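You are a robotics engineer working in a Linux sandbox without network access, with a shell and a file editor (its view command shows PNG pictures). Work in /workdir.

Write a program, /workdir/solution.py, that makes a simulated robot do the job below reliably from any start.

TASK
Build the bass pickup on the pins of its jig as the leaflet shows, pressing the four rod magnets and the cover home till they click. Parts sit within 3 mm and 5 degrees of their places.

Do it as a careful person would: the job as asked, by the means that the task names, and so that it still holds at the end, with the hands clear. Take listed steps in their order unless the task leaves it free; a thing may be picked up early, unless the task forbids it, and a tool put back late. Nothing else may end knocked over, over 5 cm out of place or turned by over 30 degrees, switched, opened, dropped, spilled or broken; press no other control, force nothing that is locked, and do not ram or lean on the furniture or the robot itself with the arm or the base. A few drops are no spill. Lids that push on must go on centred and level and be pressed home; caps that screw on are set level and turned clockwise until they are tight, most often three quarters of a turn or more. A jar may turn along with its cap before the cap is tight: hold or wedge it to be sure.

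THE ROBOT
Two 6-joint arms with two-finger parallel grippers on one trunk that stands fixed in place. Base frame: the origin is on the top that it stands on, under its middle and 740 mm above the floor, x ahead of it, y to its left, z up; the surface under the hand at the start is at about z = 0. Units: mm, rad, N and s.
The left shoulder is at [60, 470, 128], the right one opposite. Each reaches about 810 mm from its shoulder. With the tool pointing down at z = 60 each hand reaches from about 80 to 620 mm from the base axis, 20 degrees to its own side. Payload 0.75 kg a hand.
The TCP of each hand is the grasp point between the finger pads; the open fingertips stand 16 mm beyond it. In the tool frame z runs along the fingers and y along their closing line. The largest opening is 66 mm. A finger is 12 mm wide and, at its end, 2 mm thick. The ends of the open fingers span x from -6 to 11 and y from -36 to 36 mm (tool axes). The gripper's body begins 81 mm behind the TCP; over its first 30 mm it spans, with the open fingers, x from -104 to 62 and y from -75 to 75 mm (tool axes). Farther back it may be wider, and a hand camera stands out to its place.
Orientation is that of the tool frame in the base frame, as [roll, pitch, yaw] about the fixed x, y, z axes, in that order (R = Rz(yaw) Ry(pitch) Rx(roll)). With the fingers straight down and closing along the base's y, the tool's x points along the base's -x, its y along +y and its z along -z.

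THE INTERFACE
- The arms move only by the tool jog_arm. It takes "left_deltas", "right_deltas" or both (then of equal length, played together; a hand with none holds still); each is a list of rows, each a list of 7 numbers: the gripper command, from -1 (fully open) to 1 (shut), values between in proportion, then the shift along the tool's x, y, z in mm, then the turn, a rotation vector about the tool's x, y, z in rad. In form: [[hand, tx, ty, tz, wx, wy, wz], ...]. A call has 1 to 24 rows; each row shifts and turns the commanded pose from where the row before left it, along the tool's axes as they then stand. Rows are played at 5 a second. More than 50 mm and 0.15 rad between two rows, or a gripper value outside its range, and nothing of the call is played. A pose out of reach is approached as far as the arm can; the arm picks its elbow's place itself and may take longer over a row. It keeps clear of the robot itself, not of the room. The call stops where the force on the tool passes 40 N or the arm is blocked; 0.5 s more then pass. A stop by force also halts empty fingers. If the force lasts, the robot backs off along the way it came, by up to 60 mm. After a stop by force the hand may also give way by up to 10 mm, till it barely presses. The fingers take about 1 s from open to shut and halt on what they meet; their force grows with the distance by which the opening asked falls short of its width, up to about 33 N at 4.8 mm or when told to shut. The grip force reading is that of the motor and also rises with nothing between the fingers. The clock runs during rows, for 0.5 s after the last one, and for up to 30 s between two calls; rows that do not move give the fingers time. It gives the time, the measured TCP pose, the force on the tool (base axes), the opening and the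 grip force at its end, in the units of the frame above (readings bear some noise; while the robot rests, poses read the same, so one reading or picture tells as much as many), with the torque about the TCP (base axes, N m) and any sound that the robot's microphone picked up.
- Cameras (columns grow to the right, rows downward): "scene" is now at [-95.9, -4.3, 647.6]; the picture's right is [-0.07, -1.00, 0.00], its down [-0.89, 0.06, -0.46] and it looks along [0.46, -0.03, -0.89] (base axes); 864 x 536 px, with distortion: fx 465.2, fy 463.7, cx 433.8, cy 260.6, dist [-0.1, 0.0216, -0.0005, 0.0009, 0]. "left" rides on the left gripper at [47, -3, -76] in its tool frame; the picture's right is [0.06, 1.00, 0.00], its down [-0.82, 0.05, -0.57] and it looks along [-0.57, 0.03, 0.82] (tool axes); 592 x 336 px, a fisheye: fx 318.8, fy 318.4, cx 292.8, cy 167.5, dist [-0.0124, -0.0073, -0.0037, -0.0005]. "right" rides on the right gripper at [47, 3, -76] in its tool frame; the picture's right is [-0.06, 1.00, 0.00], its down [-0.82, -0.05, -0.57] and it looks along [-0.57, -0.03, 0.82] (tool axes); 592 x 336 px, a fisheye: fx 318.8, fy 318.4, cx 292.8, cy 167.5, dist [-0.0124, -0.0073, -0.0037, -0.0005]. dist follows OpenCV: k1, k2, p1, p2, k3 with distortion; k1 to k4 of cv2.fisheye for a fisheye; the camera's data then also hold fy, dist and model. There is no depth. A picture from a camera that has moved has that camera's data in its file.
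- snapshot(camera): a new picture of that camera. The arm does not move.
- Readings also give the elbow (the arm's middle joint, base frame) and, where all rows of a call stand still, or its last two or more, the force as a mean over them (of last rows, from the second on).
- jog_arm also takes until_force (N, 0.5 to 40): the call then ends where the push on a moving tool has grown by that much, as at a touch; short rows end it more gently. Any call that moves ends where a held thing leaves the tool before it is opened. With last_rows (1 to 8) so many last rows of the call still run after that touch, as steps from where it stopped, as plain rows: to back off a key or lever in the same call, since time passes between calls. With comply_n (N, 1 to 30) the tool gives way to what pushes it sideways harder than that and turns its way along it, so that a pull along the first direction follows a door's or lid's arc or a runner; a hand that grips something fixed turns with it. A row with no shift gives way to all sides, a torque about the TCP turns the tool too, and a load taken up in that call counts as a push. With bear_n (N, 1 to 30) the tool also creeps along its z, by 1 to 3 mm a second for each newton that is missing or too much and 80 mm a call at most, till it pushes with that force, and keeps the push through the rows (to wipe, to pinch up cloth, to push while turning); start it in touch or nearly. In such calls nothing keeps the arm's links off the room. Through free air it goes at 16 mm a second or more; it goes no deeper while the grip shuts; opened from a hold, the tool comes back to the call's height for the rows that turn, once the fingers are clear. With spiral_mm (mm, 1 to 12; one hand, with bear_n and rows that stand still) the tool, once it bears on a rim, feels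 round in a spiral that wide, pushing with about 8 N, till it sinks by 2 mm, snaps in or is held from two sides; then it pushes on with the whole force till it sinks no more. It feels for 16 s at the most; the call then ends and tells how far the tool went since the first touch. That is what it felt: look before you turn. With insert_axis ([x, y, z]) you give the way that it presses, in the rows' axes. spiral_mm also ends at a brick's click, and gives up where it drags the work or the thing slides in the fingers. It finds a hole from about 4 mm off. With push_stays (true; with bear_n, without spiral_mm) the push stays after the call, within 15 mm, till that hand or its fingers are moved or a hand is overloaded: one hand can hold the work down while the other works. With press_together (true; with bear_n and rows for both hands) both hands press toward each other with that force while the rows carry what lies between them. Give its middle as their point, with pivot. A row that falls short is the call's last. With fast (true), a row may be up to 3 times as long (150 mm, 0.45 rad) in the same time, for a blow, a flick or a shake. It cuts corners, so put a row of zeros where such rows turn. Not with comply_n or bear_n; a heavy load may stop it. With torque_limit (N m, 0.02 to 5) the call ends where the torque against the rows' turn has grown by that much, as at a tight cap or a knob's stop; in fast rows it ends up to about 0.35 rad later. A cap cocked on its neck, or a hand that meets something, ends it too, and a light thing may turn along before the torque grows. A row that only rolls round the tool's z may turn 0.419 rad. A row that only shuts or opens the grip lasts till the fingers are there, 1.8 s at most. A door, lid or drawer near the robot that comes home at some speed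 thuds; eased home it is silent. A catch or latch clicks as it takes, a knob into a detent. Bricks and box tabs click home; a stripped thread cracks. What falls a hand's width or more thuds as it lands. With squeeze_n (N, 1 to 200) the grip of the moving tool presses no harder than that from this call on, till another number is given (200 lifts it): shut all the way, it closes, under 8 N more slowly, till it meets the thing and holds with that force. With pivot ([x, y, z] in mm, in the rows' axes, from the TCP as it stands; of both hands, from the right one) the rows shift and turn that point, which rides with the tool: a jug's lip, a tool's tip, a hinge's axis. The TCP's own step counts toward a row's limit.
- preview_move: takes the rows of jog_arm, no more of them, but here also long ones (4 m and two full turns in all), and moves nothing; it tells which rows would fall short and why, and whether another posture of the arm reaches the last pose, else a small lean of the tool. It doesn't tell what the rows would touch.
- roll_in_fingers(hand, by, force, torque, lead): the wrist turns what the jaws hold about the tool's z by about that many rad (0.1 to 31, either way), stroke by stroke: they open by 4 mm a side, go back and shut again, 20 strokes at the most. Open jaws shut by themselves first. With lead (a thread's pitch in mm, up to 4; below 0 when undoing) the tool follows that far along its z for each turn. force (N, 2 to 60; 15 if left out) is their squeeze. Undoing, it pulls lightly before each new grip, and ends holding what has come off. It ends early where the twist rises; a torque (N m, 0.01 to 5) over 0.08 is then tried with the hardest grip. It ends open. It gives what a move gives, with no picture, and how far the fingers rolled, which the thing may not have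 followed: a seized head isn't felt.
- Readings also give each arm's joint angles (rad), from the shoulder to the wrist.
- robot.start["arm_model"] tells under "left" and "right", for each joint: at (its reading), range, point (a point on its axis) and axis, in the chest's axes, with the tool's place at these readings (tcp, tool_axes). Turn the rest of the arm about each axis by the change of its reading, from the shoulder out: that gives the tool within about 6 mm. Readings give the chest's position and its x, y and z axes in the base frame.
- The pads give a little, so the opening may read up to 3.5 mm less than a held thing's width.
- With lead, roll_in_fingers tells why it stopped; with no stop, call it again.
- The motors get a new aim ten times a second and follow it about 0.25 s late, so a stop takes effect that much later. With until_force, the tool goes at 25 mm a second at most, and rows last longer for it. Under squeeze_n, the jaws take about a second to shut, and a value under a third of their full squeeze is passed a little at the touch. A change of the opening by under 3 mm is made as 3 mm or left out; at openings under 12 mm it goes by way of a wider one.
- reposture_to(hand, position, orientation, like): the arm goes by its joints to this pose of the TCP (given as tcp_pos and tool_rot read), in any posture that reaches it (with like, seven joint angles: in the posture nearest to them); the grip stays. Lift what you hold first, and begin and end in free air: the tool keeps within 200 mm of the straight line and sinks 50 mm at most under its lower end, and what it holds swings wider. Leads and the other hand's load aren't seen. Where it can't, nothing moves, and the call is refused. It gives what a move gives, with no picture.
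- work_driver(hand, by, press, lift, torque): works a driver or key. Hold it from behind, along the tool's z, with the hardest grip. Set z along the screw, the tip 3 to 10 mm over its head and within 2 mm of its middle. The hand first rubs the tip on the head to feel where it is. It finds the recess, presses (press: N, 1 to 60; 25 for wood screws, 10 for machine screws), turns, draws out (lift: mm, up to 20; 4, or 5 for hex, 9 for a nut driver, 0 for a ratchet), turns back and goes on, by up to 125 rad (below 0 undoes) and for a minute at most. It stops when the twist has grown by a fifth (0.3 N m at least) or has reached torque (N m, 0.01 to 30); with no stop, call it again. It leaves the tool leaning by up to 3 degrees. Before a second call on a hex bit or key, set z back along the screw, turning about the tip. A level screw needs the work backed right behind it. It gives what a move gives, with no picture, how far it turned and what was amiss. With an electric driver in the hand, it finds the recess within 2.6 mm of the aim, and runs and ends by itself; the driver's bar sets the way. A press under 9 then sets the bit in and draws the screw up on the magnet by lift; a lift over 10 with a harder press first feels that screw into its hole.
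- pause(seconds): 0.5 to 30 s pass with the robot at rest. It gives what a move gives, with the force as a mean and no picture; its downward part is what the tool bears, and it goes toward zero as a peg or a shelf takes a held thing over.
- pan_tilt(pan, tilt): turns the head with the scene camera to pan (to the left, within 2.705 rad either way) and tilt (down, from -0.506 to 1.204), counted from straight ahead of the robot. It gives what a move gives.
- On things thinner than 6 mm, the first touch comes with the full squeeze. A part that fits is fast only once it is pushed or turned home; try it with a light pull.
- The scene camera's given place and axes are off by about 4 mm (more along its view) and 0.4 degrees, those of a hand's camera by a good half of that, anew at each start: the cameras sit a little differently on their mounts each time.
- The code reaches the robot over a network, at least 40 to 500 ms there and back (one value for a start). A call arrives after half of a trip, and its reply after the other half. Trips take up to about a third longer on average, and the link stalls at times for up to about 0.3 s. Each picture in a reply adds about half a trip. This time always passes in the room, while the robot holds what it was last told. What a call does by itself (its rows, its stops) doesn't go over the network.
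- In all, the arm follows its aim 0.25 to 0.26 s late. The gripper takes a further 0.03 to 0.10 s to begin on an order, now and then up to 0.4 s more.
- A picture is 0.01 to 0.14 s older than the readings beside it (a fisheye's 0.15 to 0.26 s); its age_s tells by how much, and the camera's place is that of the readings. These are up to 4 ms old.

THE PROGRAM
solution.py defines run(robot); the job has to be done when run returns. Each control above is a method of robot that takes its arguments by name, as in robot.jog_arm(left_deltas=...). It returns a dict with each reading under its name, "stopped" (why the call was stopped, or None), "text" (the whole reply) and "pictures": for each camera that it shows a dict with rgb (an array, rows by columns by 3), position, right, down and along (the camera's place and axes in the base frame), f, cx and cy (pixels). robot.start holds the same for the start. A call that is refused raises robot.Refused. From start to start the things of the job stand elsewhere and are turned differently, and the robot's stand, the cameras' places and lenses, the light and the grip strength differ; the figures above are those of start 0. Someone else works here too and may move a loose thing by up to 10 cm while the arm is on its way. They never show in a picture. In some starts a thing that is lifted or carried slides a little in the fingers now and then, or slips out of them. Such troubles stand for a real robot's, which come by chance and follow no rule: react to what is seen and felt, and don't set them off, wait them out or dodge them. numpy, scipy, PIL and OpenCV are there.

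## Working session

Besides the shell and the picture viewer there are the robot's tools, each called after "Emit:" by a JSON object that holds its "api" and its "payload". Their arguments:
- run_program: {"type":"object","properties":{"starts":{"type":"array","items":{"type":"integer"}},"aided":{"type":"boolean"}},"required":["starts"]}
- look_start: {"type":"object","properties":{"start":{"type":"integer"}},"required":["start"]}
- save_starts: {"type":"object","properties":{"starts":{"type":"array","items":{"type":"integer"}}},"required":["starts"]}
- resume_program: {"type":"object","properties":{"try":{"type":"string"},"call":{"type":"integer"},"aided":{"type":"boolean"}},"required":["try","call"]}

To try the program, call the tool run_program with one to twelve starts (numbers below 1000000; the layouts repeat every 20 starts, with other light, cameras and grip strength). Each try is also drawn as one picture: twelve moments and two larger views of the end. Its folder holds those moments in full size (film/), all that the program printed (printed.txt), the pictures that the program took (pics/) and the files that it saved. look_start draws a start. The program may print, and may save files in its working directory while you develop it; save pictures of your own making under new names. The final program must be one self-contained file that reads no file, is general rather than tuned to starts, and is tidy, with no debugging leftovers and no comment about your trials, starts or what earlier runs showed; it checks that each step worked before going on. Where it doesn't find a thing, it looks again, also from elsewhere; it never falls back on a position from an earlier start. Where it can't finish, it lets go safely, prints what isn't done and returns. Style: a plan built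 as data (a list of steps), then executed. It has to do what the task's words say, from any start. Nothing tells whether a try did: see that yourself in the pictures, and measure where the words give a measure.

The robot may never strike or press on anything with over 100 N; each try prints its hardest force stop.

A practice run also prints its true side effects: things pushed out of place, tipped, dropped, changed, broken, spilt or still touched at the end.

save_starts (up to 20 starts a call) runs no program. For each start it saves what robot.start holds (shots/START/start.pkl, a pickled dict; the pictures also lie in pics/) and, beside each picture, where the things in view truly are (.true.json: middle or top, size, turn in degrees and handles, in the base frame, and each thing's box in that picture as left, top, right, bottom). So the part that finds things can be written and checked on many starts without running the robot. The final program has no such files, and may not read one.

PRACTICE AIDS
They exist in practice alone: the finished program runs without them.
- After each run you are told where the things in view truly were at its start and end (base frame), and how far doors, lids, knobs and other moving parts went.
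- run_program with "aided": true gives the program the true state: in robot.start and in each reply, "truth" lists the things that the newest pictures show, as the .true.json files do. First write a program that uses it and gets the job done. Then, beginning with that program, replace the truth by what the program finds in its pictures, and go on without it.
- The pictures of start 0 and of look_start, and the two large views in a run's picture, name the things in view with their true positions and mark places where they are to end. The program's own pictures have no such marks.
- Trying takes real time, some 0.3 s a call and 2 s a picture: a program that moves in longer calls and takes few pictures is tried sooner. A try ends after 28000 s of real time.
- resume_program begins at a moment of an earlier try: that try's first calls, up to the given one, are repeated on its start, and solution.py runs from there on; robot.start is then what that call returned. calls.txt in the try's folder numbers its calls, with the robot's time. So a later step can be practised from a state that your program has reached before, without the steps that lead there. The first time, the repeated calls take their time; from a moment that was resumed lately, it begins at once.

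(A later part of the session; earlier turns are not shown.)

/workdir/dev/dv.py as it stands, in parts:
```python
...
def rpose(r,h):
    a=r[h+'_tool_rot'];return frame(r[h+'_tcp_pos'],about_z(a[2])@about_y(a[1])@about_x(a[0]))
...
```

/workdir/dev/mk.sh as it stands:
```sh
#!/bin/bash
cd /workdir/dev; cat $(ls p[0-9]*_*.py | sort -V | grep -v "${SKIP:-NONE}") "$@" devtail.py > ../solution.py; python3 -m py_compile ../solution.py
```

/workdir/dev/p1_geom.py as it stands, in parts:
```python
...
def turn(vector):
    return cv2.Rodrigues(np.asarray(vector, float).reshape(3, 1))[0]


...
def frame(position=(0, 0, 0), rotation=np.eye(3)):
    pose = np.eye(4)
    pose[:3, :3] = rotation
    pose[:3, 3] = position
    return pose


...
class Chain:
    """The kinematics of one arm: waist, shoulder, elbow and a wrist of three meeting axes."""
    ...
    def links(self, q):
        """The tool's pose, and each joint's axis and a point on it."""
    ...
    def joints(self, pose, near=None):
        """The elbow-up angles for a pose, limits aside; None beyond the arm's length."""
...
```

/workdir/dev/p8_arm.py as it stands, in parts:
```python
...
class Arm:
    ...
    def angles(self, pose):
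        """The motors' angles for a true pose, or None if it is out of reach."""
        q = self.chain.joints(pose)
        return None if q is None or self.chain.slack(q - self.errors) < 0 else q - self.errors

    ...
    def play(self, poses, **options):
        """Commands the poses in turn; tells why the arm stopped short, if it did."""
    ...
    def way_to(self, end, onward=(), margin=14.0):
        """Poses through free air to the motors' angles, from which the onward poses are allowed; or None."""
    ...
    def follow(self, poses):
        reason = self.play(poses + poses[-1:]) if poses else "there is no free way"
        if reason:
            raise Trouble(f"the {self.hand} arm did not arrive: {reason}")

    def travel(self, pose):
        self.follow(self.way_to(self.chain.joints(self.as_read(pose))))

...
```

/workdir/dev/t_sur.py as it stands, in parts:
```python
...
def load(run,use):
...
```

```bash
cd /workdir/dev; cat p3_view.py p4_parts.py
```

```text
# ---------------------------------------------------------------- pictures

class View:
    """One picture with its camera; poses of things are given in the camera's axes."""

    def __init__(self, picture):
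        self.rgb = np.asarray(picture["rgb"], np.float32)
        self.smooth = cv2.GaussianBlur(self.rgb, (0, 0), 0.7)
        left, _, right = np.linalg.svd(np.array([picture["right"], picture["down"], picture["along"]]).T)
        self.pose = frame(picture["position"], left @ right)
        self.focal = np.array([picture["f"], picture.get("fy", picture["f"])])
        self.centre = np.array([picture["cx"], picture["cy"]])
        self.dist = np.r_[picture.get("dist", []), np.zeros(5)][:5]
        self.fisheye = picture.get("model") == "fisheye"

    def project(self, points):
        k = self.dist
        if self.fisheye:
            radius = np.maximum(np.hypot(points[..., 0], points[..., 1]), 1e-9)
            angle = np.arctan2(radius, points[..., 2])
            square = np.minimum(angle ** 2, 1.7)
            bent = angle * (1 + square * (k[0] + square * (k[1] + square * (k[2] + square * k[3]))))
            return points[..., :2] * (bent / radius)[..., None] * self.focal + self.centre
        depth = np.maximum(points[..., 2], 1e-3)
        x, y = points[..., 0] / depth, points[..., 1] / depth
        square = np.minimum(x * x + y * y, 2.5)
        radial = 1 + square * (k[0] + square * (k[1] + square * k[4]))
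        bent = np.stack([x * radial + 2 * k[2] * x * y + k[3] * (square + 2 * x * x),
                         y * radial + k[2] * (square + 2 * y * y) + 2 * k[3] * x * y], axis=-1)
        return bent * self.focal + self.centre

    def inside(self, pixels, border=3):
        height, width = self.rgb.shape[:2]
        return ((pixels > border) & (pixels < [width - 1 - border, height - 1 - border])).all(axis=-1)

    def colours(self, pixels, image=None):
        return cv2.remap(self.smooth if image is None else image, pixels.astype(np.float32), None,
                         cv2.INTER_LINEAR, borderMode=cv2.BORDER_REPLICATE)

    def contour(self, shape, pose, blockers=(), border=3):
        """A shape's visible edge points: in its own axes, as pixels, their pixel normals, their weights."""
        back = inverse(pose)
        points, tangents, weights = shape.outline(back[:3, 3], moved_solids(blockers, back))
        pixels = self.project(apply(pose, points))
        along = self.project(apply(pose, points + 0.1 * tangents)) - pixels
        keep = self.inside(pixels, border)
        spacing = np.minimum(np.linalg.norm(along, axis=1) * 10, 1)
        return points[keep], pixels[keep], (unit(along)[:, ::-1] * [1, -1])[keep], (weights * spacing)[keep]

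    def edge_offsets(self, pixels, normals, reach):
        """How far along each normal the likeliest edge lies, and its strength."""
        steps = np.arange(-reach - 1.5, reach + 1.6, 0.5)
        line = pixels[:, None] + normals[:, None] * steps[:, None]
        aside = (normals[:, ::-1] * [0.8, -0.8])[:, None]
        profile = (self.colours(line + aside) + self.colours(line - aside)) / 2
        slope = np.linalg.norm(profile[:, 2:] - profile[:, :-2], axis=2)
        before, here, after = slope[:, :-2], slope[:, 1:-1], slope[:, 2:]
        steps = steps[2:-2]
        peaks = np.where((here >= before) & (here > after), here, 0)
        best = (np.sqrt(peaks) * np.exp(-0.5 * (steps / reach) ** 2)).argmax(axis=1)
        at = np.arange(len(pixels)), best
        bend = np.minimum(before[at] - 2 * here[at] + after[at], -1e-6)
        return steps[best] + 0.25 * np.clip((before[at] - after[at]) / bend, -1, 1), peaks[at]

    def pixel_rates(self, pose, points, normals):
        """Pixels moved along the normals for each unit of a nudge of the pose."""
        seen = apply(pose, points)
        pixels = self.project(seen)
        rates = np.stack([((self.project(seen + 0.01 * axis) - pixels) * normals).sum(axis=1) * 100
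                          for axis in np.eye(3)], axis=1)
        return np.c_[rates, np.cross(seen - pose[:3, 3], rates)]

    def refine(self, shape, pose, prior, spread, blockers=(), reaches=(6, 4, 3, 2, 2, 1.5, 1.5)):
        """Fits a shape's edges to the picture's, given a prior pose and its covariance."""
        stiffness = np.linalg.inv(spread)
        fit = Fit(pose, np.zeros((6, 6)), 0.0, 0.0)
        for reach in reaches:
            points, pixels, normals, weights = self.contour(shape, pose, blockers)
            if len(points) < 6:
                return Fit(pose, np.zeros((6, 6)), 0.0, 0.0)
            offsets, strength = self.edge_offsets(pixels, normals, reach)
            rates = self.pixel_rates(pose, points, normals)
            trust = weights * np.clip((strength - 2) / 10, 0, 1)
            drift, step = offset(pose, prior), np.zeros(6)
            for scale in (reach / 2, reach / 3, max(reach / 4, 0.45)):
                heed = EDGE_WEIGHT * trust / (1 + ((offsets - rates @ step) / scale) ** 2) ** 2
                information = rates.T @ (rates * heed[:, None])
                step = np.linalg.solve(information + stiffness, rates.T @ (heed * offsets) - stiffness @ drift)
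            pose = nudged(pose, step)
            support = float((trust * np.exp(-0.5 * ((offsets - rates @ step) / 0.8) ** 2)).sum())
            fit = Fit(pose, information, support / weights.sum(), support)
        return fit

    def likely_shifts(self, shape, pose, spread, blockers, count):
        """The nudges within the prior that slide the shape's outline onto the most edges."""
        points, pixels, normals, weights = self.contour(shape, pose, blockers, border=-20)
        if len(points) < 6:
            return []
        middle = points.mean(axis=0, keepdims=True)
        rates = np.vstack([self.pixel_rates(pose, middle, axis[None]) for axis in np.eye(2)])
        scatter = rates @ spread @ rates.T + np.eye(2)
        spans = np.minimum(3 * np.sqrt(np.diag(scatter)), 70)
        grid = np.stack(np.meshgrid(*[np.arange(-span, span + 1, 1.5) for span in spans]), axis=-1)
        gradients = [cv2.GaussianBlur(cv2.Sobel(self.rgb, cv2.CV_32F, dx, 1 - dx) / 8, (0, 0), 1.3) for dx in (1, 0)]
        score = np.zeros(grid.shape[:2])
        for i in range(0, len(points), 1 + len(points) // 120):
            across, down = (self.colours(pixels[i] + grid, image) for image in gradients)
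            normal = np.linalg.norm(across * normals[i, 0] + down * normals[i, 1], axis=2)
            tangent = np.linalg.norm(across * normals[i, 1] - down * normals[i, 0], axis=2)
            score += weights[i] * np.tanh(np.maximum(normal - tangent, 0) / 8) * self.inside(pixels[i] + grid, 0)
        score *= np.exp(-0.03 * ((grid @ np.linalg.inv(scatter)) * grid).sum(axis=2))
        peaks = np.argwhere((score == ndimage.maximum_filter(score, 5)) & (score > 0))
        peaks = sorted(peaks, key=lambda at: -score[tuple(at)])[:count]
        return [spread @ rates.T @ np.linalg.solve(scatter, grid[tuple(at)]) for at in peaks]

    def locate(self, shape, prior, spread, blockers=(), tries=3):
        """The best fit of a shape that is expected near the prior pose."""
        steps = [np.zeros(6)] + self.likely_shifts(shape, prior, spread, blockers, tries)
        fits = [self.refine(shape, nudged(prior, step), prior, spread, blockers) for step in steps]
        stiffness = np.linalg.inv(spread)

        def merit(fit):
            drift = offset(fit.pose, prior)
            return np.sqrt(fit.support * fit.match) * np.exp(-0.008 * drift @ stiffness @ drift)
        best = max(fits, key=merit)
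        return max(best, self.refine(shape, best.pose, prior, spread, blockers, (8, 5, 3, 2, 1.5, 1.5)), key=merit)


EDGE_WEIGHT = 0.5


class Fit:
    """A fitted pose, what the picture tells of it, and the share and number of its edges that were found."""

    def __init__(self, pose, information, match, support):
        self.pose, self.information, self.match, self.support = pose, information, match, support


def spread_of(shift, angle, rotation=np.eye(3)):
    """The covariance of a pose from its errors along and about the given axes (mm, degrees)."""
    axes = np.kron(np.eye(2), rotation)
    return axes @ np.diag(np.r_[np.ones(3) * shift, np.ones(3) * angle * DEG] ** 2) @ axes.T


# ---------------------------------------------------------------- the things on the bench

PITCH = 19.0
HOLES = [(k - 1.5) * PITCH for k in range(4)]
PINS = [-50.0, 50.0]
BAR_TOP, PIN_TOP, RIB_TOP = 30.0, 38.0, 16.0
MAGNET_WIDTH, MAGNET_LENGTH = 9.5, 19.0


class Kind:
    """A flat-topped thing, its origin under its middle and x along its length.

    A paint is a brightness, warmth and greenness against the mat's, then a tolerance for each."""

    def __init__(self, name, size, paints, rounded=True, holes=(), bite=0.0):
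        self.name, self.paints, self.holes, self.bite = name, np.array(paints), holes, bite
        self.length, self.width, self.height = size
        self.outline = (oval if rounded else oblong)(self.length, self.width)
        self.yaws = np.arange(0, 180, 7.5) * DEG
        self.lying = np.eye(4)
        self.shape = Shape().block(self.outline, 0, self.height)
        for hole in holes:
            self.shape.rim(hole, self.height, hole=True, wall=2)


def row_of_holes(diameter):
    return [circle(diameter, x) for x in HOLES]


LONG_PLATE = Kind("long plate", (112, 32, 2), [(-0.2, 0.45, 0, 0.25, 0.18, 0.1)], bite=-4.0,
                  holes=row_of_holes(9.5) + [circle(4.3, x) for x in PINS])
SHORT_PLATE = Kind("short plate", (83, 26, 2), [(0, 1.3, -0.32, 0.3, 0.35, 0.14)], bite=-3.0,
                   holes=row_of_holes(9.9))
COIL = Kind("coil", (82, 24.8, 11), [(0.3, 1.6, 0, 0.5, 0.4, 0.14), (1.0, 0.95, 0.08, 0.3, 0.3, 0.1)], bite=3.0,
            holes=[oval(69, 11.8)])
COVER = Kind("cover", (88.7, 31.8, 15), [(0.9, 0.66, 0.06, 0.25, 0.16, 0.1)], bite=4.0, holes=row_of_holes(10.2))

MAGNET = Kind("magnet", (MAGNET_LENGTH, MAGNET_WIDTH - 1.5, 6), [(0.75, 0.4, 0, 0.4, 0.17, 0.08)], rounded=False)
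MAGNET.lying = frame((0, 0, MAGNET_WIDTH / 2), about_y(np.pi / 2))
MAGNET.shape = Shape().rod(MAGNET_WIDTH, 0, 0, 0.8 - MAGNET_LENGTH / 2, MAGNET_LENGTH / 2 - 0.8)
MAGNET.shape.solid(circle(MAGNET_WIDTH), -MAGNET_LENGTH / 2, MAGNET_LENGTH / 2)
for end in (-1, 1):
    MAGNET.shape.rim(circle(MAGNET_WIDTH - 0.6), end * (MAGNET_LENGTH / 2 - 0.3), end)

WOOD = [(0.45, 0.95, 0.06, 0.25, 0.2, 0.1)]
BOARD = Kind("parts board", (150, 150, 8), WOOD, rounded=False)
RACK = Kind("magnet rack", (150, 50, 8), WOOD, rounded=False)
RACK.shape.block(oblong(140, 26), RACK.height, 13, 0)

LEAFLET = Kind("leaflet", (430, 60, 0), [(0.7, 0.53, 0.01, 0.3, 0.15, 0.08)], rounded=False)
LEAFLET.yaws = np.arange(-135, -44, 3) * DEG
LEAFLET.shape = Shape().add(Shape().rim(oblong(420, 306, 6), 0), frame((0, 46.5, 132.5), about_x(60 * DEG)))
LEAFLET_ROOM = hull([(x, y, z) for x in (-222, 222) for y, z in ((-42, 0), (120, 280), (175, 280), (175, 0))])

JIG = Kind("jig", (169.6, 79.6, 11.9), [(0.3, 0.38, 0, 0.7, 0.12, 0.07)], rounded=False)
JIG.shape.block(oblong(115.4, 19.8), JIG.height, BAR_TOP, 0)
for pin in PINS:
    JIG.shape.rod(3.8, pin, 0, BAR_TOP + 0.5, PIN_TOP - 2).solid(circle(3.8, pin), BAR_TOP, PIN_TOP)
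    for side in (-29, 29):
        JIG.shape.rim(circle(8.6, np.sign(pin) * 74, side), JIG.height + 0.3, weight=0.5)
```

```bash
cd /workdir/dev; cat p5_chart.py p6_survey.py p7_bench.py
```

```text
class Chart:
    """A picture laid out on the bench as seen from above, in which things are sought by paint and outline."""

    STEP = 2.0
    TONES = np.array([[1 / 3, 1, -0.5], [1 / 3, 0, 1], [1 / 3, -1, -0.5]])

    def __init__(self, view, camera, bounds):
        self.view, self.camera = view, camera
        self.grid = np.stack(np.meshgrid(*[np.arange(*span, self.STEP) for span in bounds], indexing="ij"), axis=-1)
        colours, seen = self.colours(0.0)
        blue = seen & (colours[..., 2] > 1.15 * colours[..., 0]) & (colours[..., 2] > colours[..., 1])
        self.mat = np.median(colours[blue] if blue.sum() > 500 else colours.reshape(-1, 3), axis=0)

    def colours(self, height):
        points = apply(inverse(self.camera), np.dstack([self.grid, np.full(self.grid.shape[:2], height)]))
        pixels = self.view.project(points)
        return self.view.colours(pixels, self.view.rgb) + 4, self.view.inside(pixels, 0) & (points[..., 2] > 0)

    def likeness(self, paints, height):
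        colours, seen = self.colours(height)
        tones = np.log(colours / self.mat) @ self.TONES
        misfit = np.min([(((tones - paint[:3]) / paint[3:]) ** 2).sum(axis=2) for paint in paints], axis=0)
        return np.float32(seen / (1 + misfit ** 2 / 9))

    def stencil(self, kind, yaw):
        """Weights that sum to one on the thing's face and to minus one round about it."""
        half = int(np.hypot(kind.length, kind.width) / 2 / self.STEP) + 7
        fine = np.zeros((3 * (2 * half + 1),) * 2, np.uint8)
        for (points, _), value in [(kind.outline, 255)] + [(hole, 0) for hole in kind.holes]:
            corners = (points @ about_z(yaw)[:2, :2].T / self.STEP + half) * 3 + 1
            cv2.fillConvexPoly(fine, cv2.convexHull(np.int32(corners[:, ::-1] * 16)), value, cv2.LINE_8, 4)
        face = cv2.resize(fine, None, fx=1 / 3, fy=1 / 3, interpolation=cv2.INTER_AREA) / 255
        around = (ndimage.distance_transform_edt(face < 0.5) < 4.5) & (face < 0.1)
        return np.float32(face / face.sum() - around / around.sum())

    def candidates(self, kind, base, count):
        """The best scores and poses for a thing that lies on something of the given height."""
        likeness = self.likeness(kind.paints, base + kind.height)
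        scores = np.array([cv2.filter2D(likeness, -1, self.stencil(kind, yaw), borderType=cv2.BORDER_REPLICATE)
                           for yaw in kind.yaws])
        best = scores.max(axis=0)
        peaks = np.argwhere((best == ndimage.maximum_filter(best, 9)) & (best > 0.1))
        peaks = sorted(map(tuple, peaks), key=lambda at: -best[at])[:count]
        return [(float(best[at]), flat(*self.grid[at], base, kind.yaws[scores[:, at[0], at[1]].argmax()]) @ kind.lying)
                for at in peaks]

    def find(self, kind, base=0.0, count=4):
        """The candidates with their edges fitted, as merit and pose, the best first."""
        spread = spread_of([4, 4, 0.3], [0.1, 0.1, 4], self.camera[:3, :3].T)
        found = []
        for score, pose in self.candidates(kind, base, count):
            prior = inverse(self.camera) @ pose
            if kind is MAGNET:
                found.append((score, pose))
            else:
                fit = self.view.locate(kind.shape, prior, spread, tries=1)
                found.append((np.sqrt(score) * fit.match, self.camera @ fit.pose))
        return sorted(found, key=lambda entry: -entry[0])


# ---------------------------------------------------------------- where the hands truly are

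HANDS = ("left", "right")
JITTER = spread_of(0.3, 0.12)


def in_axes(rotation):
    """Takes nudges from the outer axes to the given ones."""
    return np.kron(np.eye(2), rotation.T)


class Survey:
    """The errors of both arms' joints and camera mounts and the jig's place, fitted to all sightings of the jig."""

    ARM_SPREAD = np.r_[np.array([1, 1, 1.2, 2, 2, 2]) * DEG, 2.2, 2.2, 4.0, np.full(3, 0.3 * DEG)]
    JIG_SPREAD = np.r_[8, 8, 0.3, 0.05 * DEG, 0.05 * DEG, 1.5 * DEG]

    def __init__(self, chains, mounts):
        self.chains, self.mounts = chains, mounts
        self.stiffness = np.diag(np.r_[self.ARM_SPREAD, self.ARM_SPREAD, self.JIG_SPREAD] ** -2.0)
        self.spread = np.linalg.inv(self.stiffness)
        self.errors = np.zeros(30)
        self.sightings = []
        self.first_jig = np.eye(4)

    @property
    def jig(self):
        return nudged(self.first_jig, self.errors[24:])

    def joint_errors(self, hand):
        return self.errors[12 * HANDS.index(hand):][:6]

    def mount(self, hand):
        error = self.errors[12 * HANDS.index(hand) + 6:][:6]
        return self.mounts[hand] @ nudged(np.eye(4), error)

    def camera(self, hand, q):
        return self.chains[hand].pose(q + self.joint_errors(hand)) @ self.mount(hand)

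    def expect(self, hand, q, pose=None):
        """The pose of a thing, or else of the jig, in the camera's axes, and how it changes with the errors."""
        camera = self.camera(hand, q)
        rates = np.zeros((6, 30))
        if pose is None:
            pose, rates[:, 24:] = self.jig, np.eye(6)
        lever = np.eye(6)
        lever[:3, 3:] = -cross_matrix(pose[:3, 3] - camera[:3, 3])
        first = 12 * HANDS.index(hand)
        rates[:, first:first + 6] = -self.chains[hand].jacobian(q + self.joint_errors(hand), pose[:3, 3])
        rates[:, first + 6:first + 12] = -lever @ in_axes(camera[:3, :3]).T
        return inverse(camera) @ pose, in_axes(camera[:3, :3]) @ rates

    def doubt(self, rates):
        return rates @ self.spread @ rates.T + JITTER

    def add(self, hand, q, fit, prior, spread):
        """Takes in a sighting of the jig that was fitted with the given prior."""
        pull = np.linalg.solve(spread, offset(fit.pose, prior))
        soften = np.linalg.inv(np.eye(6) + fit.information @ JITTER)
        self.sightings.append((hand, q, fit.pose, soften @ fit.information, soften @ pull))
        for _ in range(3):
            information, drive = self.stiffness.copy(), -self.stiffness @ self.errors
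            for hand, q, pose, weight, pull in self.sightings:
                expected, rates = self.expect(hand, q)
                information += rates.T @ weight @ rates
                drive += rates.T @ (weight @ offset(pose, expected) + pull)
            self.spread = np.linalg.inv(information)
            self.errors = self.errors + self.spread @ drive


# ---------------------------------------------------------------- the bench and the room on it

FINGERTIP = 16.0
TIP_CORNERS = (-1.6, 8.3)
WIDEST = 66.0


def finger_section(back, opening, side):
    """The corners of a finger so many mm behind its tip, in the tool's axes."""
    return np.array([[x, side * (opening / 2 + y), FINGERTIP - back]
                     for x in (TIP_CORNERS[0] - 0.35 * back, TIP_CORNERS[1] + 0.19 * back)
                     for y in (0, 2 + 0.46 * back)])


def finger_solids(opening):
    """What the fingers hide from the hand's camera, in the tool's axes."""
    blades = [np.vstack([finger_section(back, opening, side) for back in (0, 60)]) for side in (-1, 1)]
    roots = [[(x, side * (opening / 2 + y), z) for x in (-25, 22) for y in (6, 45) for z in (-16, -60)]
             for side in (-1, 1)]
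    return [hull(points) for points in blades + roots]


@lru_cache(maxsize=None)
def hand_balls(opening):
    """Balls that cover the hand, as rows of place and radius in the tool's axes."""
    rows = []
    for back in (0, 3, 6, 10, 15, 21, 28, 37, 48, 62, 78):
        for side in (-1, 1):
            corners = finger_section(back, opening, side)
            points = np.r_[corners, (corners[:2] + corners[2:]) / 2]
            rows += [(*point, 1.5 + 0.1 * back) for point in points]
    rows += [(x, y, z, 10) for x in (-45, -10, 25, 55) for y in np.linspace(-75, 75, 7) for z in (-81, -111)]
    rows += [(x, y, z, 10) for y in (-22, 0, 22)
             for x, z in ((45, -72), (62, -78), (66, -100), (-65, -86), (-85, -90), (-104, -94), (-115, -118))]
    rows += [(0, 0, z, 55) for z in (-140, -170, -200)] + [(-70, 0, -135, 45)]
    return np.array(rows)


class Obstacles:
    """Convex solids, gathered to tell the room that balls have among them."""

    def __init__(self, solids):
        self.planes = np.float32(np.vstack(solids))
        self.starts = np.cumsum([0] + [len(planes) for planes in solids[:-1]])

    def gaps(self, points):
        heights = self.planes[:, :3] @ np.float32(points).T + self.planes[:, 3:]
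        return np.maximum.reduceat(heights, self.starts).min(axis=0)

    def room(self, balls):
        return float((self.gaps(balls[:, :3]) - balls[:, 3]).min())


class Thing:
    """A thing with its pose and the covariance of that."""

    def __init__(self, kind, pose, spread=None):
        self.kind, self.pose = kind, pose
        self.spread = spread_of([6, 6, 1], [1, 1, 10 if kind is MAGNET else 3]) if spread is None else spread

    def solids(self):
        return moved_solids([LEAFLET_ROOM] if self.kind is LEAFLET else self.kind.shape.solids, self.pose)


class Bench:
    """What lies about, and what is built on the jig so far."""

    def __init__(self, survey):
        self.survey = survey
        self.things = []
        self.built = []
        fixed = Shape().solid(circle(56), 0, 700).solid(circle(125), 0, 45)
        for chain in survey.chains.values():
            fixed.solid(circle(215, *chain.shoulder[:2]), 0, 25).solid(circle(135, *chain.shoulder[:2]), 0, 170)
        self.robot_solids = fixed.solids

    def all(self, kind):
        return [thing for thing in self.things if thing.kind is kind]

    def work(self):
        """The jig with what is built on it."""
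        shape = Shape().add(JIG.shape, np.eye(4))
        for thing in self.built:
            shape.add(thing.kind.shape, thing.pose)
        return shape

    def solids(self, without=None):
        loose = [planes for thing in self.things if thing is not without for planes in thing.solids()]
        return loose + moved_solids(self.work().solids, self.survey.jig)

    def obstacles(self, without=None):
        mat = np.array([[0, 0, 1, 4.0]])
        return Obstacles(self.solids(without) + self.robot_solids + [mat])
```

```bash
cd /workdir/dev; cat p8_arm.py p9_eyes.py p10_grasp.py
```

```text
# ---------------------------------------------------------------- the arms

class Trouble(Exception):
    """A step did not go as planned."""


def tool_reading(reply, hand):
    roll, pitch, yaw = reply[hand + "_tool_rot"]
    return frame(reply[hand + "_tcp_pos"], about_z(yaw) @ about_y(pitch) @ about_x(roll))


class Arm:
    """One arm. Goals are true poses; the command and the readings are in the motors' own reckoning."""

    PARKED = np.array([0.0, -0.55, 1.9, 0.0, 1.6, 0.0])
    ROW_SHIFT, ROW_TURN, ROWS = 35.0, 0.13, 24

    def __init__(self, robot, hand, bench):
        self.robot, self.hand, self.bench, self.survey = robot, hand, bench, bench.survey
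        self.chain = self.survey.chains[hand]
        self.reply = robot.start
        self.read = self.command = tool_reading(robot.start, hand)
        self.asked = WIDEST
        self.load = None
        self.parked = False

    @property
    def errors(self):
        return self.survey.joint_errors(self.hand)

    @property
    def pose(self):
        return self.chain.pose(self.chain.joints(self.read) + self.errors)

    @property
    def opening(self):
        return self.reply[self.hand + "_opening"]

    @property
    def force(self):
        return np.array(self.reply.get(self.hand + "_mean force", self.reply[self.hand + "_ft_force"]))

    def angles(self, pose):
        """The motors' angles for a true pose, or None if it is out of reach."""
        q = self.chain.joints(pose)
        return None if q is None or self.chain.slack(q - self.errors) < 0 else q - self.errors

    def as_read(self, pose):
        q = self.angles(pose)
        if q is None:
            raise Trouble(f"the {self.hand} hand cannot reach its goal")
        return self.chain.pose(q)

    def balls(self, q, opening, load=None):
        """Balls that cover the hand, its load and the forearm at the motors' angles."""
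        pose, _, points = self.chain.links(q + self.errors)
        rows = hand_balls(round(opening))
        if load:
            rows = np.r_[rows, np.insert(apply(load.pose, load.kind.shape.edges[::3, :3]), 3, 1.0, axis=1)]
        forearm = points[2] + np.outer(np.linspace(0.3, 1, 5), points[4] - points[2])
        return np.r_[np.c_[apply(pose, rows[:, :3]), rows[:, 3]], np.insert(forearm, 3, 50.0, axis=1)]

    def rows(self, poses):
        grip = float(np.clip(1 - 2 * self.asked / WIDEST, -1, 1))
        steps = [inverse(before) @ pose for before, pose in zip([self.command] + poses, poses)]
        return [[grip, *step[:3, 3].tolist(), *turn_vector(step[:3, :3]).tolist()] for step in steps]

    def note(self, reply):
        self.reply, self.read = reply, tool_reading(reply, self.hand)

    def play(self, poses, **options):
        """Commands the poses in turn; tells why the arm stopped short, if it did."""
        self.parked = False
        for first in range(0, len(poses), self.ROWS):
            part = poses[first:first + self.ROWS]
            self.note(self.robot.jog_arm(**{self.hand + "_deltas": self.rows(part)}, **options))
            self.command = part[-1]
            reason = self.reply["stopped"] or next((key for key in self.reply if "out of reach" in key), None)
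            if reason:
                self.command = self.read
                return reason
        return None

    def line(self, end, pace=1.0):
        """Poses from the command straight to the end."""
        step = offset(end, self.command)
        count = int(max(norm(step[:3]) / self.ROW_SHIFT, norm(step[3:]) / self.ROW_TURN) / pace) + 1
        return [nudged(self.command, step * (i + 1) / count) for i in range(count)]

    def sweep(self, waypoints):
        """Joint angles along straight legs through the waypoints, one for each row."""
        path = []
        for start, end in zip(waypoints, waypoints[1:]):
            poses = [self.chain.pose(q) for q in np.linspace(start, end, 9)]
            steps = np.array([offset(after, before) for before, after in zip(poses, poses[1:])])
            count = 8 * max(np.linalg.norm(steps[:, :3], axis=1).max() / self.ROW_SHIFT,
                            np.linalg.norm(steps[:, 3:], axis=1).max() / self.ROW_TURN)
            path += list(np.linspace(start, end, int(count) + 2)[1:])
        return path

    def allows(self, poses):
        """Whether the robot itself would go through the poses."""
        some = poses[::-1][::-(-len(poses) // self.ROWS)][::-1]
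        reply = self.robot.preview_move(**{self.hand + "_deltas": self.rows(some)})
        return not any("fall short" in key for key in reply)

    def routes(self, start, end):
        """Waypoints between two postures, the shorter ways first."""
        def raised(q, by):
            return q + [0, -by, 0, 0, by, 0] if q[4] + by < 2 else q + [0, -by, 0, 0, 0, 0]
        yield [start, end]
        for by in (0.08, 0.2, 0.4):
            yield [start, raised(start, by), raised(end, by), end]
        for waist, shoulder, elbow in ((0.6, 0.0, 1.6), (0.5, -0.4, 1.8), (0.3, -0.6, 2.0)):
            for by in (0.1, 0.35):
                turns = [np.array([waist, shoulder, elbow, 0, 1.5, q[5]]) for q in (start, end)]
                yield [start, raised(start, by), *turns, raised(end, by), end]

    def way_to(self, end, onward=(), margin=14.0):
        """Poses through free air to the motors' angles, from which the onward poses are allowed; or None."""
        start = self.chain.joints(self.command)
        obstacles = self.bench.obstacles()
        opening = self.load.kind.width if self.load else max(self.opening, self.asked)
        ends = [obstacles.room(self.balls(q, opening, self.load)) for q in (start, end)]
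        refusals = 0
        for waypoints in self.routes(start, end):
            path = self.sweep(waypoints)
            near = np.linalg.norm(np.array(path)[:, None] - [start, end], axis=2)
            needs = np.minimum((ends + 25 * near - 2).min(axis=1), margin)
            if refusals < 4 and all(self.chain.slack(q) > -0.05
                                    and obstacles.room(self.balls(q, opening, self.load)) > need
                                    for q, need in zip(path, needs)):
                poses = [self.chain.pose(q) for q in path]
                if self.allows(poses + list(onward)):
                    return poses
                refusals += 1
        return None

    def follow(self, poses):
        reason = self.play(poses + poses[-1:]) if poses else "there is no free way"
        if reason:
            raise Trouble(f"the {self.hand} arm did not arrive: {reason}")

    def travel(self, pose):
        self.follow(self.way_to(self.chain.joints(self.as_read(pose))))

    def park(self):
        if not self.parked:
            self.follow(self.way_to(self.PARKED))
            self.parked = True

    def grip(self, opening, rest=5, **options):
        self.asked = opening
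        self.play([self.command] * rest, **options)

    def nudge(self, step, pace=1.0):
        self.follow(self.line(nudged(self.command, step), pace))

    def steer(self, goal, way=-UP, shift=0.7, angle=0.6, depth=0.8, rounds=12):
        """Closes in on the goal along the way, mending what the soft joints leave; tells whether it got there."""
        goal = self.as_read(goal)
        before, gain = np.zeros(3), 1.0
        for _ in range(rounds):
            error = offset(goal, self.read)
            along = error[:3] @ way
            aside = error[:3] - along * way
            turned = norm(error[3:]) < angle * DEG
            if turned and norm(aside) < shift and -3 * depth < along < depth:
                return True
            gain = min(gain + 0.7, 2.5) if norm(aside) < 1.5 and aside @ before > 0.6 * before @ before else 1.0
            advance = max(0.65 * along, min(along, 1.5)) if along > 0 else min(along + 2 * depth, 0)
            self.nudge(np.r_[gain * aside + advance * way, np.zeros(3) if turned else error[3:]])
            before = aside
        return False

    def look(self):
        """A picture from the hand, and the motors' angles at that time."""
        view = View(self.robot.snapshot(camera=self.hand)["pictures"][self.hand])
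        return view, self.chain.joints(view.pose @ inverse(self.survey.mounts[self.hand]))

    def blockers(self):
        """What the fingers and their load hide, in the camera's axes."""
        solids = finger_solids(self.opening) + (self.load.solids() if self.load else [])
        return moved_solids(solids, inverse(self.survey.mount(self.hand)))


# ---------------------------------------------------------------- looking

class Eyes:
    """Keeps the bench's record in step with what the cameras show."""

    BOUNDS = [(0, 680), (-520, 520)]

    def __init__(self, robot, bench):
        self.robot, self.bench, self.survey = robot, bench, bench.survey
        self.scene_shift = np.zeros(3)

    def scene_chart(self, pan=0.0, tilt=1.05):
        self.robot.pan_tilt(pan=pan, tilt=tilt)
        self.robot.pause(seconds=0.5)
        view = View(self.robot.snapshot(camera="scene")["pictures"]["scene"])
        return Chart(view, shifted(view.pose, self.scene_shift), self.BOUNDS)

    def sight_jig(self, arm, view, q):
        prior, rates = self.survey.expect(arm.hand, q)
        spread = self.survey.doubt(rates)
        fit = view.locate(self.bench.work(), prior, spread, arm.blockers())
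        if fit.match > 0.5:
            self.survey.add(arm.hand, q, fit, prior, spread)
        return fit

    def sight(self, arm, thing, view, q):
        """Mends a loose thing's pose by a picture from the hand; tells whether the thing is there."""
        camera = self.survey.camera(arm.hand, q)
        axes = in_axes(camera[:3, :3])
        spread = axes @ (thing.spread + JITTER) @ axes.T
        others = moved_solids(self.bench.solids(thing), inverse(camera))
        fit = view.locate(thing.kind.shape, inverse(camera) @ thing.pose, spread, arm.blockers() + others)
        if fit.match < 0.5:
            return False
        thing.pose = camera @ fit.pose
        thing.spread = axes.T @ np.linalg.inv(np.linalg.inv(spread) + fit.information) @ axes + JITTER
        return True

    def sight_load(self, arm, view):
        """Mends the pose of what the hand holds; tells whether it was seen."""
        load, mount = arm.load, self.survey.mount(arm.hand)
        axes = in_axes(mount[:3, :3])
        spread = axes @ load.spread @ axes.T
        fingers = moved_solids(finger_solids(max(arm.opening, load.kind.width) + 2), inverse(mount))
        fit = view.locate(load.kind.shape, inverse(mount) @ load.pose, spread, fingers)
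        if fit.match < 0.5:
            return False
        load.pose = mount @ fit.pose
        return True


# ---------------------------------------------------------------- grasps

def heading_of(thing):
    axis = thing.pose[:3, 2 if thing.kind is MAGNET else 0]
    return np.arctan2(axis[1], axis[0])


class Grasp:
    """A way to take a thing across its width: the tool's heading and lean, and how far from the middle."""

    def __init__(self, arm, heading, lean, along):
        self.arm, self.heading, self.lean, self.along = arm, heading, lean, along

    def tool(self, thing):
        heading = self.heading + wrap(heading_of(thing) - self.heading, np.pi)
        rotation = tool_axes(heading, self.lean)
        corners = np.array([[x, 0, FINGERTIP] for x in TIP_CORNERS]) @ rotation.T
        share = 0.5 + 0.5 * np.clip(self.lean / (25 * DEG), -1, 1)
        tip = share * corners[0] + (1 - share) * corners[1]
        place = thing.pose[:3, 3] + self.along * about_z(heading)[:, 0] - tip
        foot = thing.pose[2, 3] - thing.kind.lying[2, 3]
        place[2] = max(foot + thing.kind.bite, min(foot, 0.0)) - corners[:, 2].min()
        return frame(place, rotation)


def backed_off(tool, distance):
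    return shifted(tool, distance * unit(0.4 * UP - tool[:3, 2]))


def upright_hold(kind, hold):
    """A held thing's pose in the tool's axes, turned so that its top is up and its x toward the heading."""
    top = hold[:3, 2] * np.sign(hold[:3, 2] @ [0.7, 0, -0.7])
    ahead = unit(np.cross([0, 1, 0], top)) if kind is MAGNET else hold[:3, 0] * -np.sign(hold[0, 0])
    return frame(hold[:3, 3], np.array([ahead, np.cross(top, ahead), top]).T)


def strain(arm, poses, opening, obstacles):
    """What it costs the arm to take the poses; infinite where it cannot."""
    cost = 0.0
    for pose in poses:
        q = arm.angles(pose)
        if q is None or arm.chain.slack(q) < 0.08:
            return np.inf
        room = obstacles.room(arm.balls(q, opening))
        if room < 0:
            return np.inf
        cost = max(cost, 0.08 / arm.chain.slack(q) + max(0, 1 - room / 2) + (max(0, q[2] - 2.4) + abs(q[3]) / 4))
    return cost
```

```bash
cd /workdir/dev; cat e_common.py e_plate.py devtail.py mont.py dv.py
```

```text
def setup(robot, hands=HANDS):
    st = robot.start
    chains = {h: Chain(st['arm_model'][h], np.array(st['chest position'])) for h in HANDS}
    mounts = {h: inverse(tool_reading(st, h)) @ View(st['pictures'][h]).pose for h in HANDS}
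    survey = Survey(chains, mounts); survey.first_jig = flat(300, 0, 0, np.pi / 2)
    bench = Bench(survey); eyes = Eyes(robot, bench)
    arms = {h: Arm(robot, h, bench) for h in HANDS}
    for a in arms.values(): a.park()
    chart = eyes.scene_chart()
    survey.first_jig = chart.find(JIG)[0][1]
    survey.first_jig = flat(*survey.first_jig[:2, 3], 0, yaw_of(survey.first_jig))
    for k, b in ((LEAFLET, 0), (BOARD, 0), (RACK, 0), (LONG_PLATE, 16), (SHORT_PLATE, 16), (COIL, 0), (COVER, 0)):
        bench.things.append(Thing(k, chart.find(k, b)[0][1]))
    for sc, p in chart.find(MAGNET, 0, 4): bench.things.append(Thing(MAGNET, p))
    TAG[0] = 'cal'
    for h in hands:
        arm = arms[h]; obstacles = bench.obstacles()
        for n in range(4):
            best = None
            for heading in np.arange(0, 360, 30) * DEG:
                for lean in np.array([-35, -15, 0, 20, 42]) * DEG:
                    R = tool_axes(heading, lean)
                    for d in (70, 90, 110):
                        pose = frame(survey.jig[:3, 3] + 25 * UP - R @ [-15 + d * 0.4 * min(lean, 0) * -0.0, 0, 16 + d], R)
                        q = arm.angles(pose)
                        if q is not None and arm.chain.slack(q) > 0.1 and obstacles.room(arm.balls(q, 66)) > (24 if n else 32):
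                            gain = np.linalg.slogdet(survey.doubt(survey.expect(h, q)[1]))[1] if n else -abs(lean)
                            gain -= 0.15 * np.abs(q - arm.chain.joints(arm.command)).max()
                            if best is None or gain > best[0]: best = (gain, pose, heading, lean, d)
                            break
            arm.travel(best[1]); arm.play([arm.command])
            fit = eyes.sight_jig(arm, *arm.look())
            print(h, 'cal %.0f %.0f %d match %.2f' % (best[2] / DEG, best[3] / DEG, best[4], fit.match))
        print(survey.errors[12 * HANDS.index(h):][:12] * np.r_[np.ones(6) / DEG, 1, 1, 1, np.ones(3) / DEG], survey.jig[:3, 3])
        arm.park()
    return survey, bench, eyes, arms

def fetch(robot, bench, eyes, arms, thing, seat, leans, alongs, directions=(0, np.pi)):
    kind = thing.kind; obstacles = bench.obstacles(thing); opts = []; opening = kind.width + 14
    for arm in arms:
        for heading in heading_of(thing) + np.array([0, np.pi]):
            for lean in np.array(leans) * DEG:
                for along in alongs:
                    g = Grasp(arm, heading, lean, along); pick = g.tool(thing)
                    c = strain(arm, [pick, backed_off(pick, 45)], opening, obstacles)
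                    if c < np.inf:
                        hold = upright_hold(kind, inverse(pick) @ thing.pose)
                        for d in directions:
                            place = bench.survey.jig @ seat @ flat(0, 0, 0, d) @ inverse(hold)
                            c2 = strain(arm, [shifted(place, 8 * UP), shifted(place, 45 * UP)], kind.width + 6, Obstacles(bench.obstacles(thing) and [p for t in bench.things if t is not thing for p in t.solids()] + bench.robot_solids))
                            if c2 < np.inf: opts.append((c + c2 + abs(lean - leans[0] * DEG) + abs(along - alongs[0]) / 30, g, d))
    if not opts: print('no plan', kind.name); return None
    cost, g, d = min(opts, key=lambda o: o[0]); arm = g.arm
    print(kind.name, arm.hand, 'heading %.0f lean %.0f along %.0f dir %.0f cost %.2f' % (g.heading / DEG, g.lean / DEG, g.along, d / DEG, cost))
    TAG[0] = 'pick'
    arm.asked = 66
    arm.travel(backed_off(g.tool(thing), 50))
    ok = eyes.sight(arm, thing, *arm.look()); print(' sight', ok, thing.pose[:3, 3])
    arm.asked = opening
    way = unit(g.tool(thing)[:3, 3] - backed_off(g.tool(thing), 1)[:3, 3])
    n0 = robot.n; r = arm.steer(backed_off(g.tool(thing), 20), way, 2, 1.5, 2)
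    ok = eyes.sight(arm, thing, *arm.look()); print(' sight', r, robot.n - n0, ok, thing.pose[:3, 3])
    n0 = robot.n; r = arm.steer(g.tool(thing), way, 0.8, 0.8, 0.5)
    print(' at grasp', r, robot.n - n0, dg(offset(g.tool(thing), arm.pose)), arm.force)
    arm.look()
    arm.grip(0, 8, squeeze_n=SQUEEZE)
    print(' opening', arm.opening, arm.reply[arm.hand + '_grip_force'])
    bench.things.remove(thing)
    arm.load = Thing(kind, inverse(arm.pose) @ thing.pose, spread_of(1.5, 3)); arm.load.pose[1, 3] = 0
    h0 = arm.load.pose
    arm.nudge(np.r_[0, 0, 25, 0, 0, 0], 0.4); arm.nudge(np.r_[0, 0, 35, 0, 0, 0])
    TAG[0] = 'held'
    ok = eyes.sight_load(arm, arm.look()[0]); print(' load', ok, arm.load.pose[:3, 3], dg(offset(arm.load.pose, h0)), arm.opening)
    return arm, d
SQUEEZE = 20

def place_goal(bench, arm, seat, d, lift):
    return shifted(bench.survey.jig @ seat @ flat(0, 0, 0, d) @ inverse(upright_hold(arm.load.kind, arm.load.pose)), lift * UP)

def relook(eyes, arm, seat, d):
    view, q = arm.look(); h0 = arm.load.pose
    ok = eyes.sight_load(arm, view); fit = eyes.sight_jig(arm, view, q)
    rel = inverse(seat @ flat(0, 0, 0, d)) @ inverse(fit.pose) @ inverse(eyes.survey.mount(arm.hand)) @ upright_hold(arm.load.kind, arm.load.pose)
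    rel2 = inverse(seat @ flat(0, 0, 0, d)) @ inverse(eyes.survey.jig) @ arm.pose @ upright_hold(arm.load.kind, arm.load.pose)
    print('  look', ok, 'jig %.2f/%.0f' % (fit.match, fit.support), 'rel', dg(offset(rel, np.eye(4))), 'kin', dg(offset(rel2, np.eye(4))), 'slid', dg(offset(arm.load.pose, h0))[[0, 2, 4]])
    return rel
def run(robot):
    survey, bench, eyes, arms = setup(robot, ['left'])
    seat = flat(0, 0, BAR_TOP, 0)
    arm, d = fetch(robot, bench, eyes, [arms['left']], bench.all(LONG_PLATE)[0], seat, [0, 10, -10, 20, -20, 30, -30], [0])
    TAG[0] = 'seat'
    arm.travel(place_goal(bench, arm, seat, d, 40)); relook(eyes, arm, seat, d)
    n0 = robot.n; r = arm.steer(place_goal(bench, arm, seat, d, 18), shift=1, angle=0.4, depth=2); print(r, robot.n - n0); relook(eyes, arm, seat, d)
    n0 = robot.n; r = arm.steer(place_goal(bench, arm, seat, d, 10), shift=0.3, angle=0.35, rounds=20); print(r, robot.n - n0); relook(eyes, arm, seat, d)
    for i in range(16):
        e = offset(arm.as_read(place_goal(bench, arm, seat, d, 0)), arm.read)
        arm.nudge(np.r_[e[:2] * (e[2] < -7), -1.2, 0, 0, 0])
        print(i, dg(offset(arm.pose, place_goal(bench, arm, seat, d, 0))), arm.force)
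        if i % 4 == 3: relook(eyes, arm, seat, d)
    arm.grip(44, 6); arm.load = None; arm.nudge(np.r_[0, 0, 60, 0, 0, 0])
    TAG[0] = 'check'
    t = Thing(LONG_PLATE, survey.jig @ seat, spread_of(2, 2)); view, q = arm.look(); eyes.sight_jig(arm, view, q)
    print(eyes.sight(arm, t, view, q), dg(offset(inverse(survey.jig) @ t.pose, seat)))
    print(arm.reply['text'])
    print(robot.preview_move(left_deltas=[[0, 0, 0, 1, 0, 0, 0]])['text'])
    print(robot.reposture_to(hand='left', position=arm.reply['left_tcp_pos'], orientation=arm.reply['left_tool_rot'])['text'][:200])


import pickle, time as _time, os
np.set_printoptions(precision=2, suppress=True, linewidth=200)
LOG = []
TAG = ['']
class Recorder:
    def __init__(s, robot): s._r = robot; s.start = robot.start; s.Refused = robot.Refused; s.n = 0; s.truth = None
    def __getattr__(s, name):
        def call(**kw):
            r = getattr(s._r, name)(**kw); s.n += 1
            if r.get('truth'): s.truth = r['truth']
            LOG.append(dict(n=s.n, name=name, tag=TAG[0], kw=kw, r={k: v for k, v in r.items() if k != 'pictures'}, pics=r.get('pictures') if KEEP else None))
            heard = [v for k, v in r.items() if 'sound' in k or 'hear' in k or 'micro' in k]
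            if heard or r.get('stopped'): print('   #%d' % s.n, name, 'stopped', r.get('stopped'), heard)
            return r
        return call
KEEP = True
_locate = View.locate
_count = [0]
def locate(s, shape, prior, spread, blockers=(), tries=3):
    fit = _locate(s, shape, prior, spread, blockers, tries)
    if s.fisheye:
        if not hasattr(s, 'im'):
            _count[0] += 1; s.k = 0; s.file = 'o%03d_%s.jpg' % (_count[0], TAG[0].replace(' ', '_'))
            s.im = cv2.resize(s.rgb[:, 96:496, ::-1].astype(np.uint8), None, fx=2, fy=2, interpolation=cv2.INTER_CUBIC)
        c = [(0, 255, 0), (255, 0, 255), (0, 255, 255), (255, 255, 0)][s.k % 4]
        for p in s.contour(shape, fit.pose, blockers)[1]:
            cv2.circle(s.im, tuple(int(x) for x in ((p - [96, 0] + 0.5) * 2 - 0.5) * 16), 12, c, -1, cv2.LINE_AA, 4)
        cv2.putText(s.im, '%s m%.2f s%.0f' % (s.file[:4], fit.match, fit.support), (4, 18 + 20 * s.k), 0, 0.6, c, 2, cv2.LINE_AA); s.k += 1
        os.makedirs('o', exist_ok=True); cv2.imwrite('o/' + s.file, s.im, [1, 92])
    return fit
View.locate = locate
def dg(step): return step * [1, 1, 1, 1 / DEG, 1 / DEG, 1 / DEG]
_run = run
def run(robot):
    robot = Recorder(robot)
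    try: _run(robot)
    finally: pickle.dump(dict(start=robot.start, log=LOG), open('log.pkl', 'wb'))
import sys,glob,cv2,numpy as np
from plot import grid
# mont.py rundir first last [cols] [scale] [crop rows]
fs=sorted(glob.glob(sorted(glob.glob('/workdir/runs/'+sys.argv[1]))[-1]+'/o/*.jpg'))
sel=[]
for p in sys.argv[2].split(','):
    a=p.split('-');sel+=list(range(int(a[0]),int(a[-1])+1))
cols=int(sys.argv[3]) if len(sys.argv)>3 else 3;sc=float(sys.argv[4]) if len(sys.argv)>4 else 0.65;rows=int(sys.argv[5]) if len(sys.argv)>5 else 672
grid([cv2.resize(cv2.imread(f)[:rows],None,fx=sc,fy=sc,interpolation=cv2.INTER_AREA) for f in fs if int(f.split('/')[-1][1:4]) in sel],cols,'/workdir/v/a.png')
import pickle,glob,sys,json,os,time
for f in ['p1_geom','p2_shapes','p3_view','p4_parts','p5_chart','p6_survey','p7_bench','p8_arm']: exec(open('/workdir/dev/'+f+'.py').read())
from plot import *
np.set_printoptions(precision=2,suppress=True,linewidth=200)
def rpose(r,h):
    a=r[h+'_tool_rot'];return frame(r[h+'_tcp_pos'],about_z(a[2])@about_y(a[1])@about_x(a[0]))
def draw(v,items,scale=2,box=None,label=''):
    im=cv2.resize(v.rgb[:,:,::-1].astype(np.uint8),None,fx=scale,fy=scale,interpolation=cv2.INTER_CUBIC)
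    for k,(shape,pose,bl) in enumerate(items):
        _,px,_,w=v.contour(shape,pose,bl)
        for p,ww in zip(px,w):
            c=[(0,255,0),(255,0,255),(0,255,255),(255,255,0)][k%4] if ww>0.35 else (0,0,255)
            cv2.circle(im,tuple(int(x) for x in ((p+0.5)*scale-0.5)*16),12,c,-1,cv2.LINE_AA,4)
    if box: im=im[int(box[1]*scale):int(box[3]*scale),int(box[0]*scale):int(box[2]*scale)].copy()
    cv2.putText(im,label,(4,im.shape[0]-6),0,0.5,(0,255,255),1,cv2.LINE_AA)
    return im
```

```bash
cd /workdir/dev; cat ../runs/014_start118/printed.txt | tail -30; cat ../runs/014_start118/calls.txt | cut -c1-200 | tail -40; python3 - <<'E'
import pickle
L=pickle.load(open('/workdir/runs/014_start118/log.pkl','rb'))['log']
for e in L[-8:]:
    print(e['n'],e['name'],e['r'].get('text')[:600] if e['name']=='preview_move' else '')
E
```

```text
left cal 300 0 70 match 0.92
left cal 150 42 70 match 0.92
left cal 210 -35 70 match 0.76
Traceback (most recent call last):
  File "solution.py", line 1146, in run
    try: _run(robot)
         ~~~~^^^^^^^
  File "solution.py", line 1090, in run
    survey, bench, eyes, arms = setup(robot, ['left'])
                                ~~~~~^^^^^^^^^^^^^^^^^
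  File "solution.py", line 1033, in setup
    arm.travel(best[1]); arm.play([arm.command])
    ~~~~~~~~~~^^^^^^^^^
  File "solution.py", line 860, in travel
    self.follow(self.way_to(self.chain.joints(self.as_read(pose))))
    ~~~~~~~~~~~^^^^^^^^^^^^^^^^^^^^^^^^^^^^^^^^^^^^^^^^^^^^^^^^^^^^
  File "solution.py", line 857, in follow
    raise Trouble(f"the {self.hand} arm did not arrive: {reason}")
<run_path>.Trouble: the left arm did not arrive: there is no free way
1 0.1 s preview_move
2 3.2 s jog_arm
3 3.3 s preview_move
4 7.0 s jog_arm
5 8.3 s pan_tilt
6 9.4 s pause
7 9.6 s snapshot
8 13.0 s preview_move
9 18.1 s jog_arm
10 18.9 s jog_arm
11 19.1 s snapshot
12 19.5 s preview_move
13 24.9 s jog_arm
14 25.8 s jog_arm
15 25.9 s snapshot
16 26.2 s preview_move
17 31.1 s jog_arm
18 31.9 s jog_arm
19 32.1 s snapshot
20 32.5 s preview_move
21 32.6 s preview_move
22 32.8 s preview_move
23 33.0 s preview_move
16 preview_move every row is in reach
17 jog_arm 
18 jog_arm 
19 snapshot 
20 preview_move left hand would fall short: row 14, 15, 16 (row 14: the arm would meet the robot's body; short by 4.0 mm and 0.07 rad; no clear posture reaches the last pose from here; it does with the tool turned by [-0.14, 0.192, -0.105] rad about the base axes)
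21 preview_move left hand would fall short: row 16, 17, 18, 19 (row 16: the arm would meet the robot's body; short by 5.0 mm and 0.087 rad; no clear posture reaches the last pose from here; it does with the tool turned by [-0.14, 0.192, -0.105] rad about the base axes)
22 preview_move left hand would fall short: row 17, 18, 19, 20, 21 (row 17: the arm would meet the robot's body; short by 9.0 mm and 0.209 rad; no clear posture reaches the last pose from here; it does with the tool turned by [-0.14, 0.192, -0.105] rad about the base axes)
23 preview_move left hand would fall short: row 17 (row 17: the arm would meet the robot's body; short by 65.0 mm and 0.14 rad; no clear posture reaches the last pose from here; it does with the tool turned by [-0.14, 0.192, -0.105] rad about the base axes)
```

```bash
cd /workdir/dev; cat > t6.py <<'E'
exec(open('dv.py').read())
D=pickle.load(open('/workdir/runs/014_start118/log.pkl','rb'));L=D['log'];st=D['start']
ch=Chain(st['arm_model']['left'],np.array(st['chest position']))
print(ch.limits)
cmd=rpose(st,'left')
for e in L:
    if e['name'] in('jog_arm','preview_move') and 'left_deltas' in e['kw']:
        p=cmd
        out=[]
        for r in e['kw']['left_deltas']:
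            p=p@frame(r[1:4],turn(r[4:7]));out.append(p)
        if e['name']=='jog_arm': cmd=p
        if e['n']==20:
            for i,o in enumerate(out): print(i+1,ch.joints(o),o[:3,3],ch.links(ch.joints(o))[2][4])
E
python3 t6.py
```

```text
[[-3.05  3.05]
 [-1.82  1.22]
 [ 0.03  3.11]
 [-3.05  3.05]
 [-1.83  2.2 ]
 [-3.05  3.05]]
1 [ 0.77  0.87  0.63  0.58  1.82 -1.81] [365.39  23.89 131.12] [465.8   73.5  296.47]
2 [ 0.82  0.85  0.68  0.49  1.78 -1.57] [355.56  20.06 122.44] [445.19  58.32 296.76]
3 [ 0.86  0.82  0.72  0.4   1.74 -1.32] [346.32  17.47 114.87] [423.83  44.45 296.94]
4 [ 0.91  0.79  0.77  0.31  1.71 -1.08] [337.73  15.87 108.52] [401.79  31.92 297.  ]
5 [ 0.95  0.77  0.82  0.22  1.67 -0.83] [329.81  15.   103.52] [379.18  20.78 296.94]
6 [ 1.    0.74  0.87  0.13  1.64 -0.59] [322.54  14.58  99.92] [356.08  11.05 296.77]
7 [ 1.04  0.71  0.92  0.04  1.6  -0.34] [315.84  14.36  97.8 ] [332.6    2.76 296.47]
8 [ 1.09  0.69  0.97 -0.05  1.56 -0.1 ] [309.61  14.07  97.17] [308.82  -4.08 296.05]
9 [ 1.13  0.66  1.02 -0.13  1.53  0.15] [303.69  13.5   98.02] [284.85  -9.44 295.51]
10 [ 1.18  0.64  1.07 -0.22  1.49  0.39] [297.9   12.43 100.31] [260.78 -13.33 294.85]
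11 [ 1.22  0.61  1.12 -0.31  1.45  0.64] [292.01  10.71 103.99] [236.72 -15.75 294.06]
12 [ 1.27  0.58  1.17 -0.4   1.42  0.88] [285.79   8.23 108.95] [212.75 -16.7  293.15]
13 [ 1.31  0.56  1.21 -0.49  1.38  1.13] [278.99   4.91 115.08] [188.98 -16.2  292.11]
14 [ 1.36  0.53  1.26 -0.58  1.34  1.37] [271.33   0.74 122.24] [165.51 -14.28 290.95]
15 [ 1.4   0.5   1.31 -0.67  1.31  1.62] [262.56  -4.24 130.26] [142.42 -10.96 289.66]
16 [ 1.4   0.58  1.31 -0.67  1.23  1.62] [262.05 -18.74  88.85] [144.34 -22.15 250.15]
```

```bash
cd /workdir/dev; python3 - <<'E'
s=open('e_common.py').read()
s=s.replace("            best = None\n","            cands = []\n")
s=s.replace("if best is None or gain > best[0]: best = (gain, pose, heading, lean, d)","cands.append((gain, pose, heading, lean, d))")
s=s.replace("            arm.travel(best[1]); arm.play([arm.command])\n","""            for best in sorted(cands, key=lambda c: -c[0]):
                way = arm.way_to(arm.angles(best[1]))
                if way: break
            arm.follow(way); arm.play([arm.command])
""")
open('e_common.py','w').write(s)
E
./mk.sh e_common.py e_plate.py
```

```text
(no output)
```

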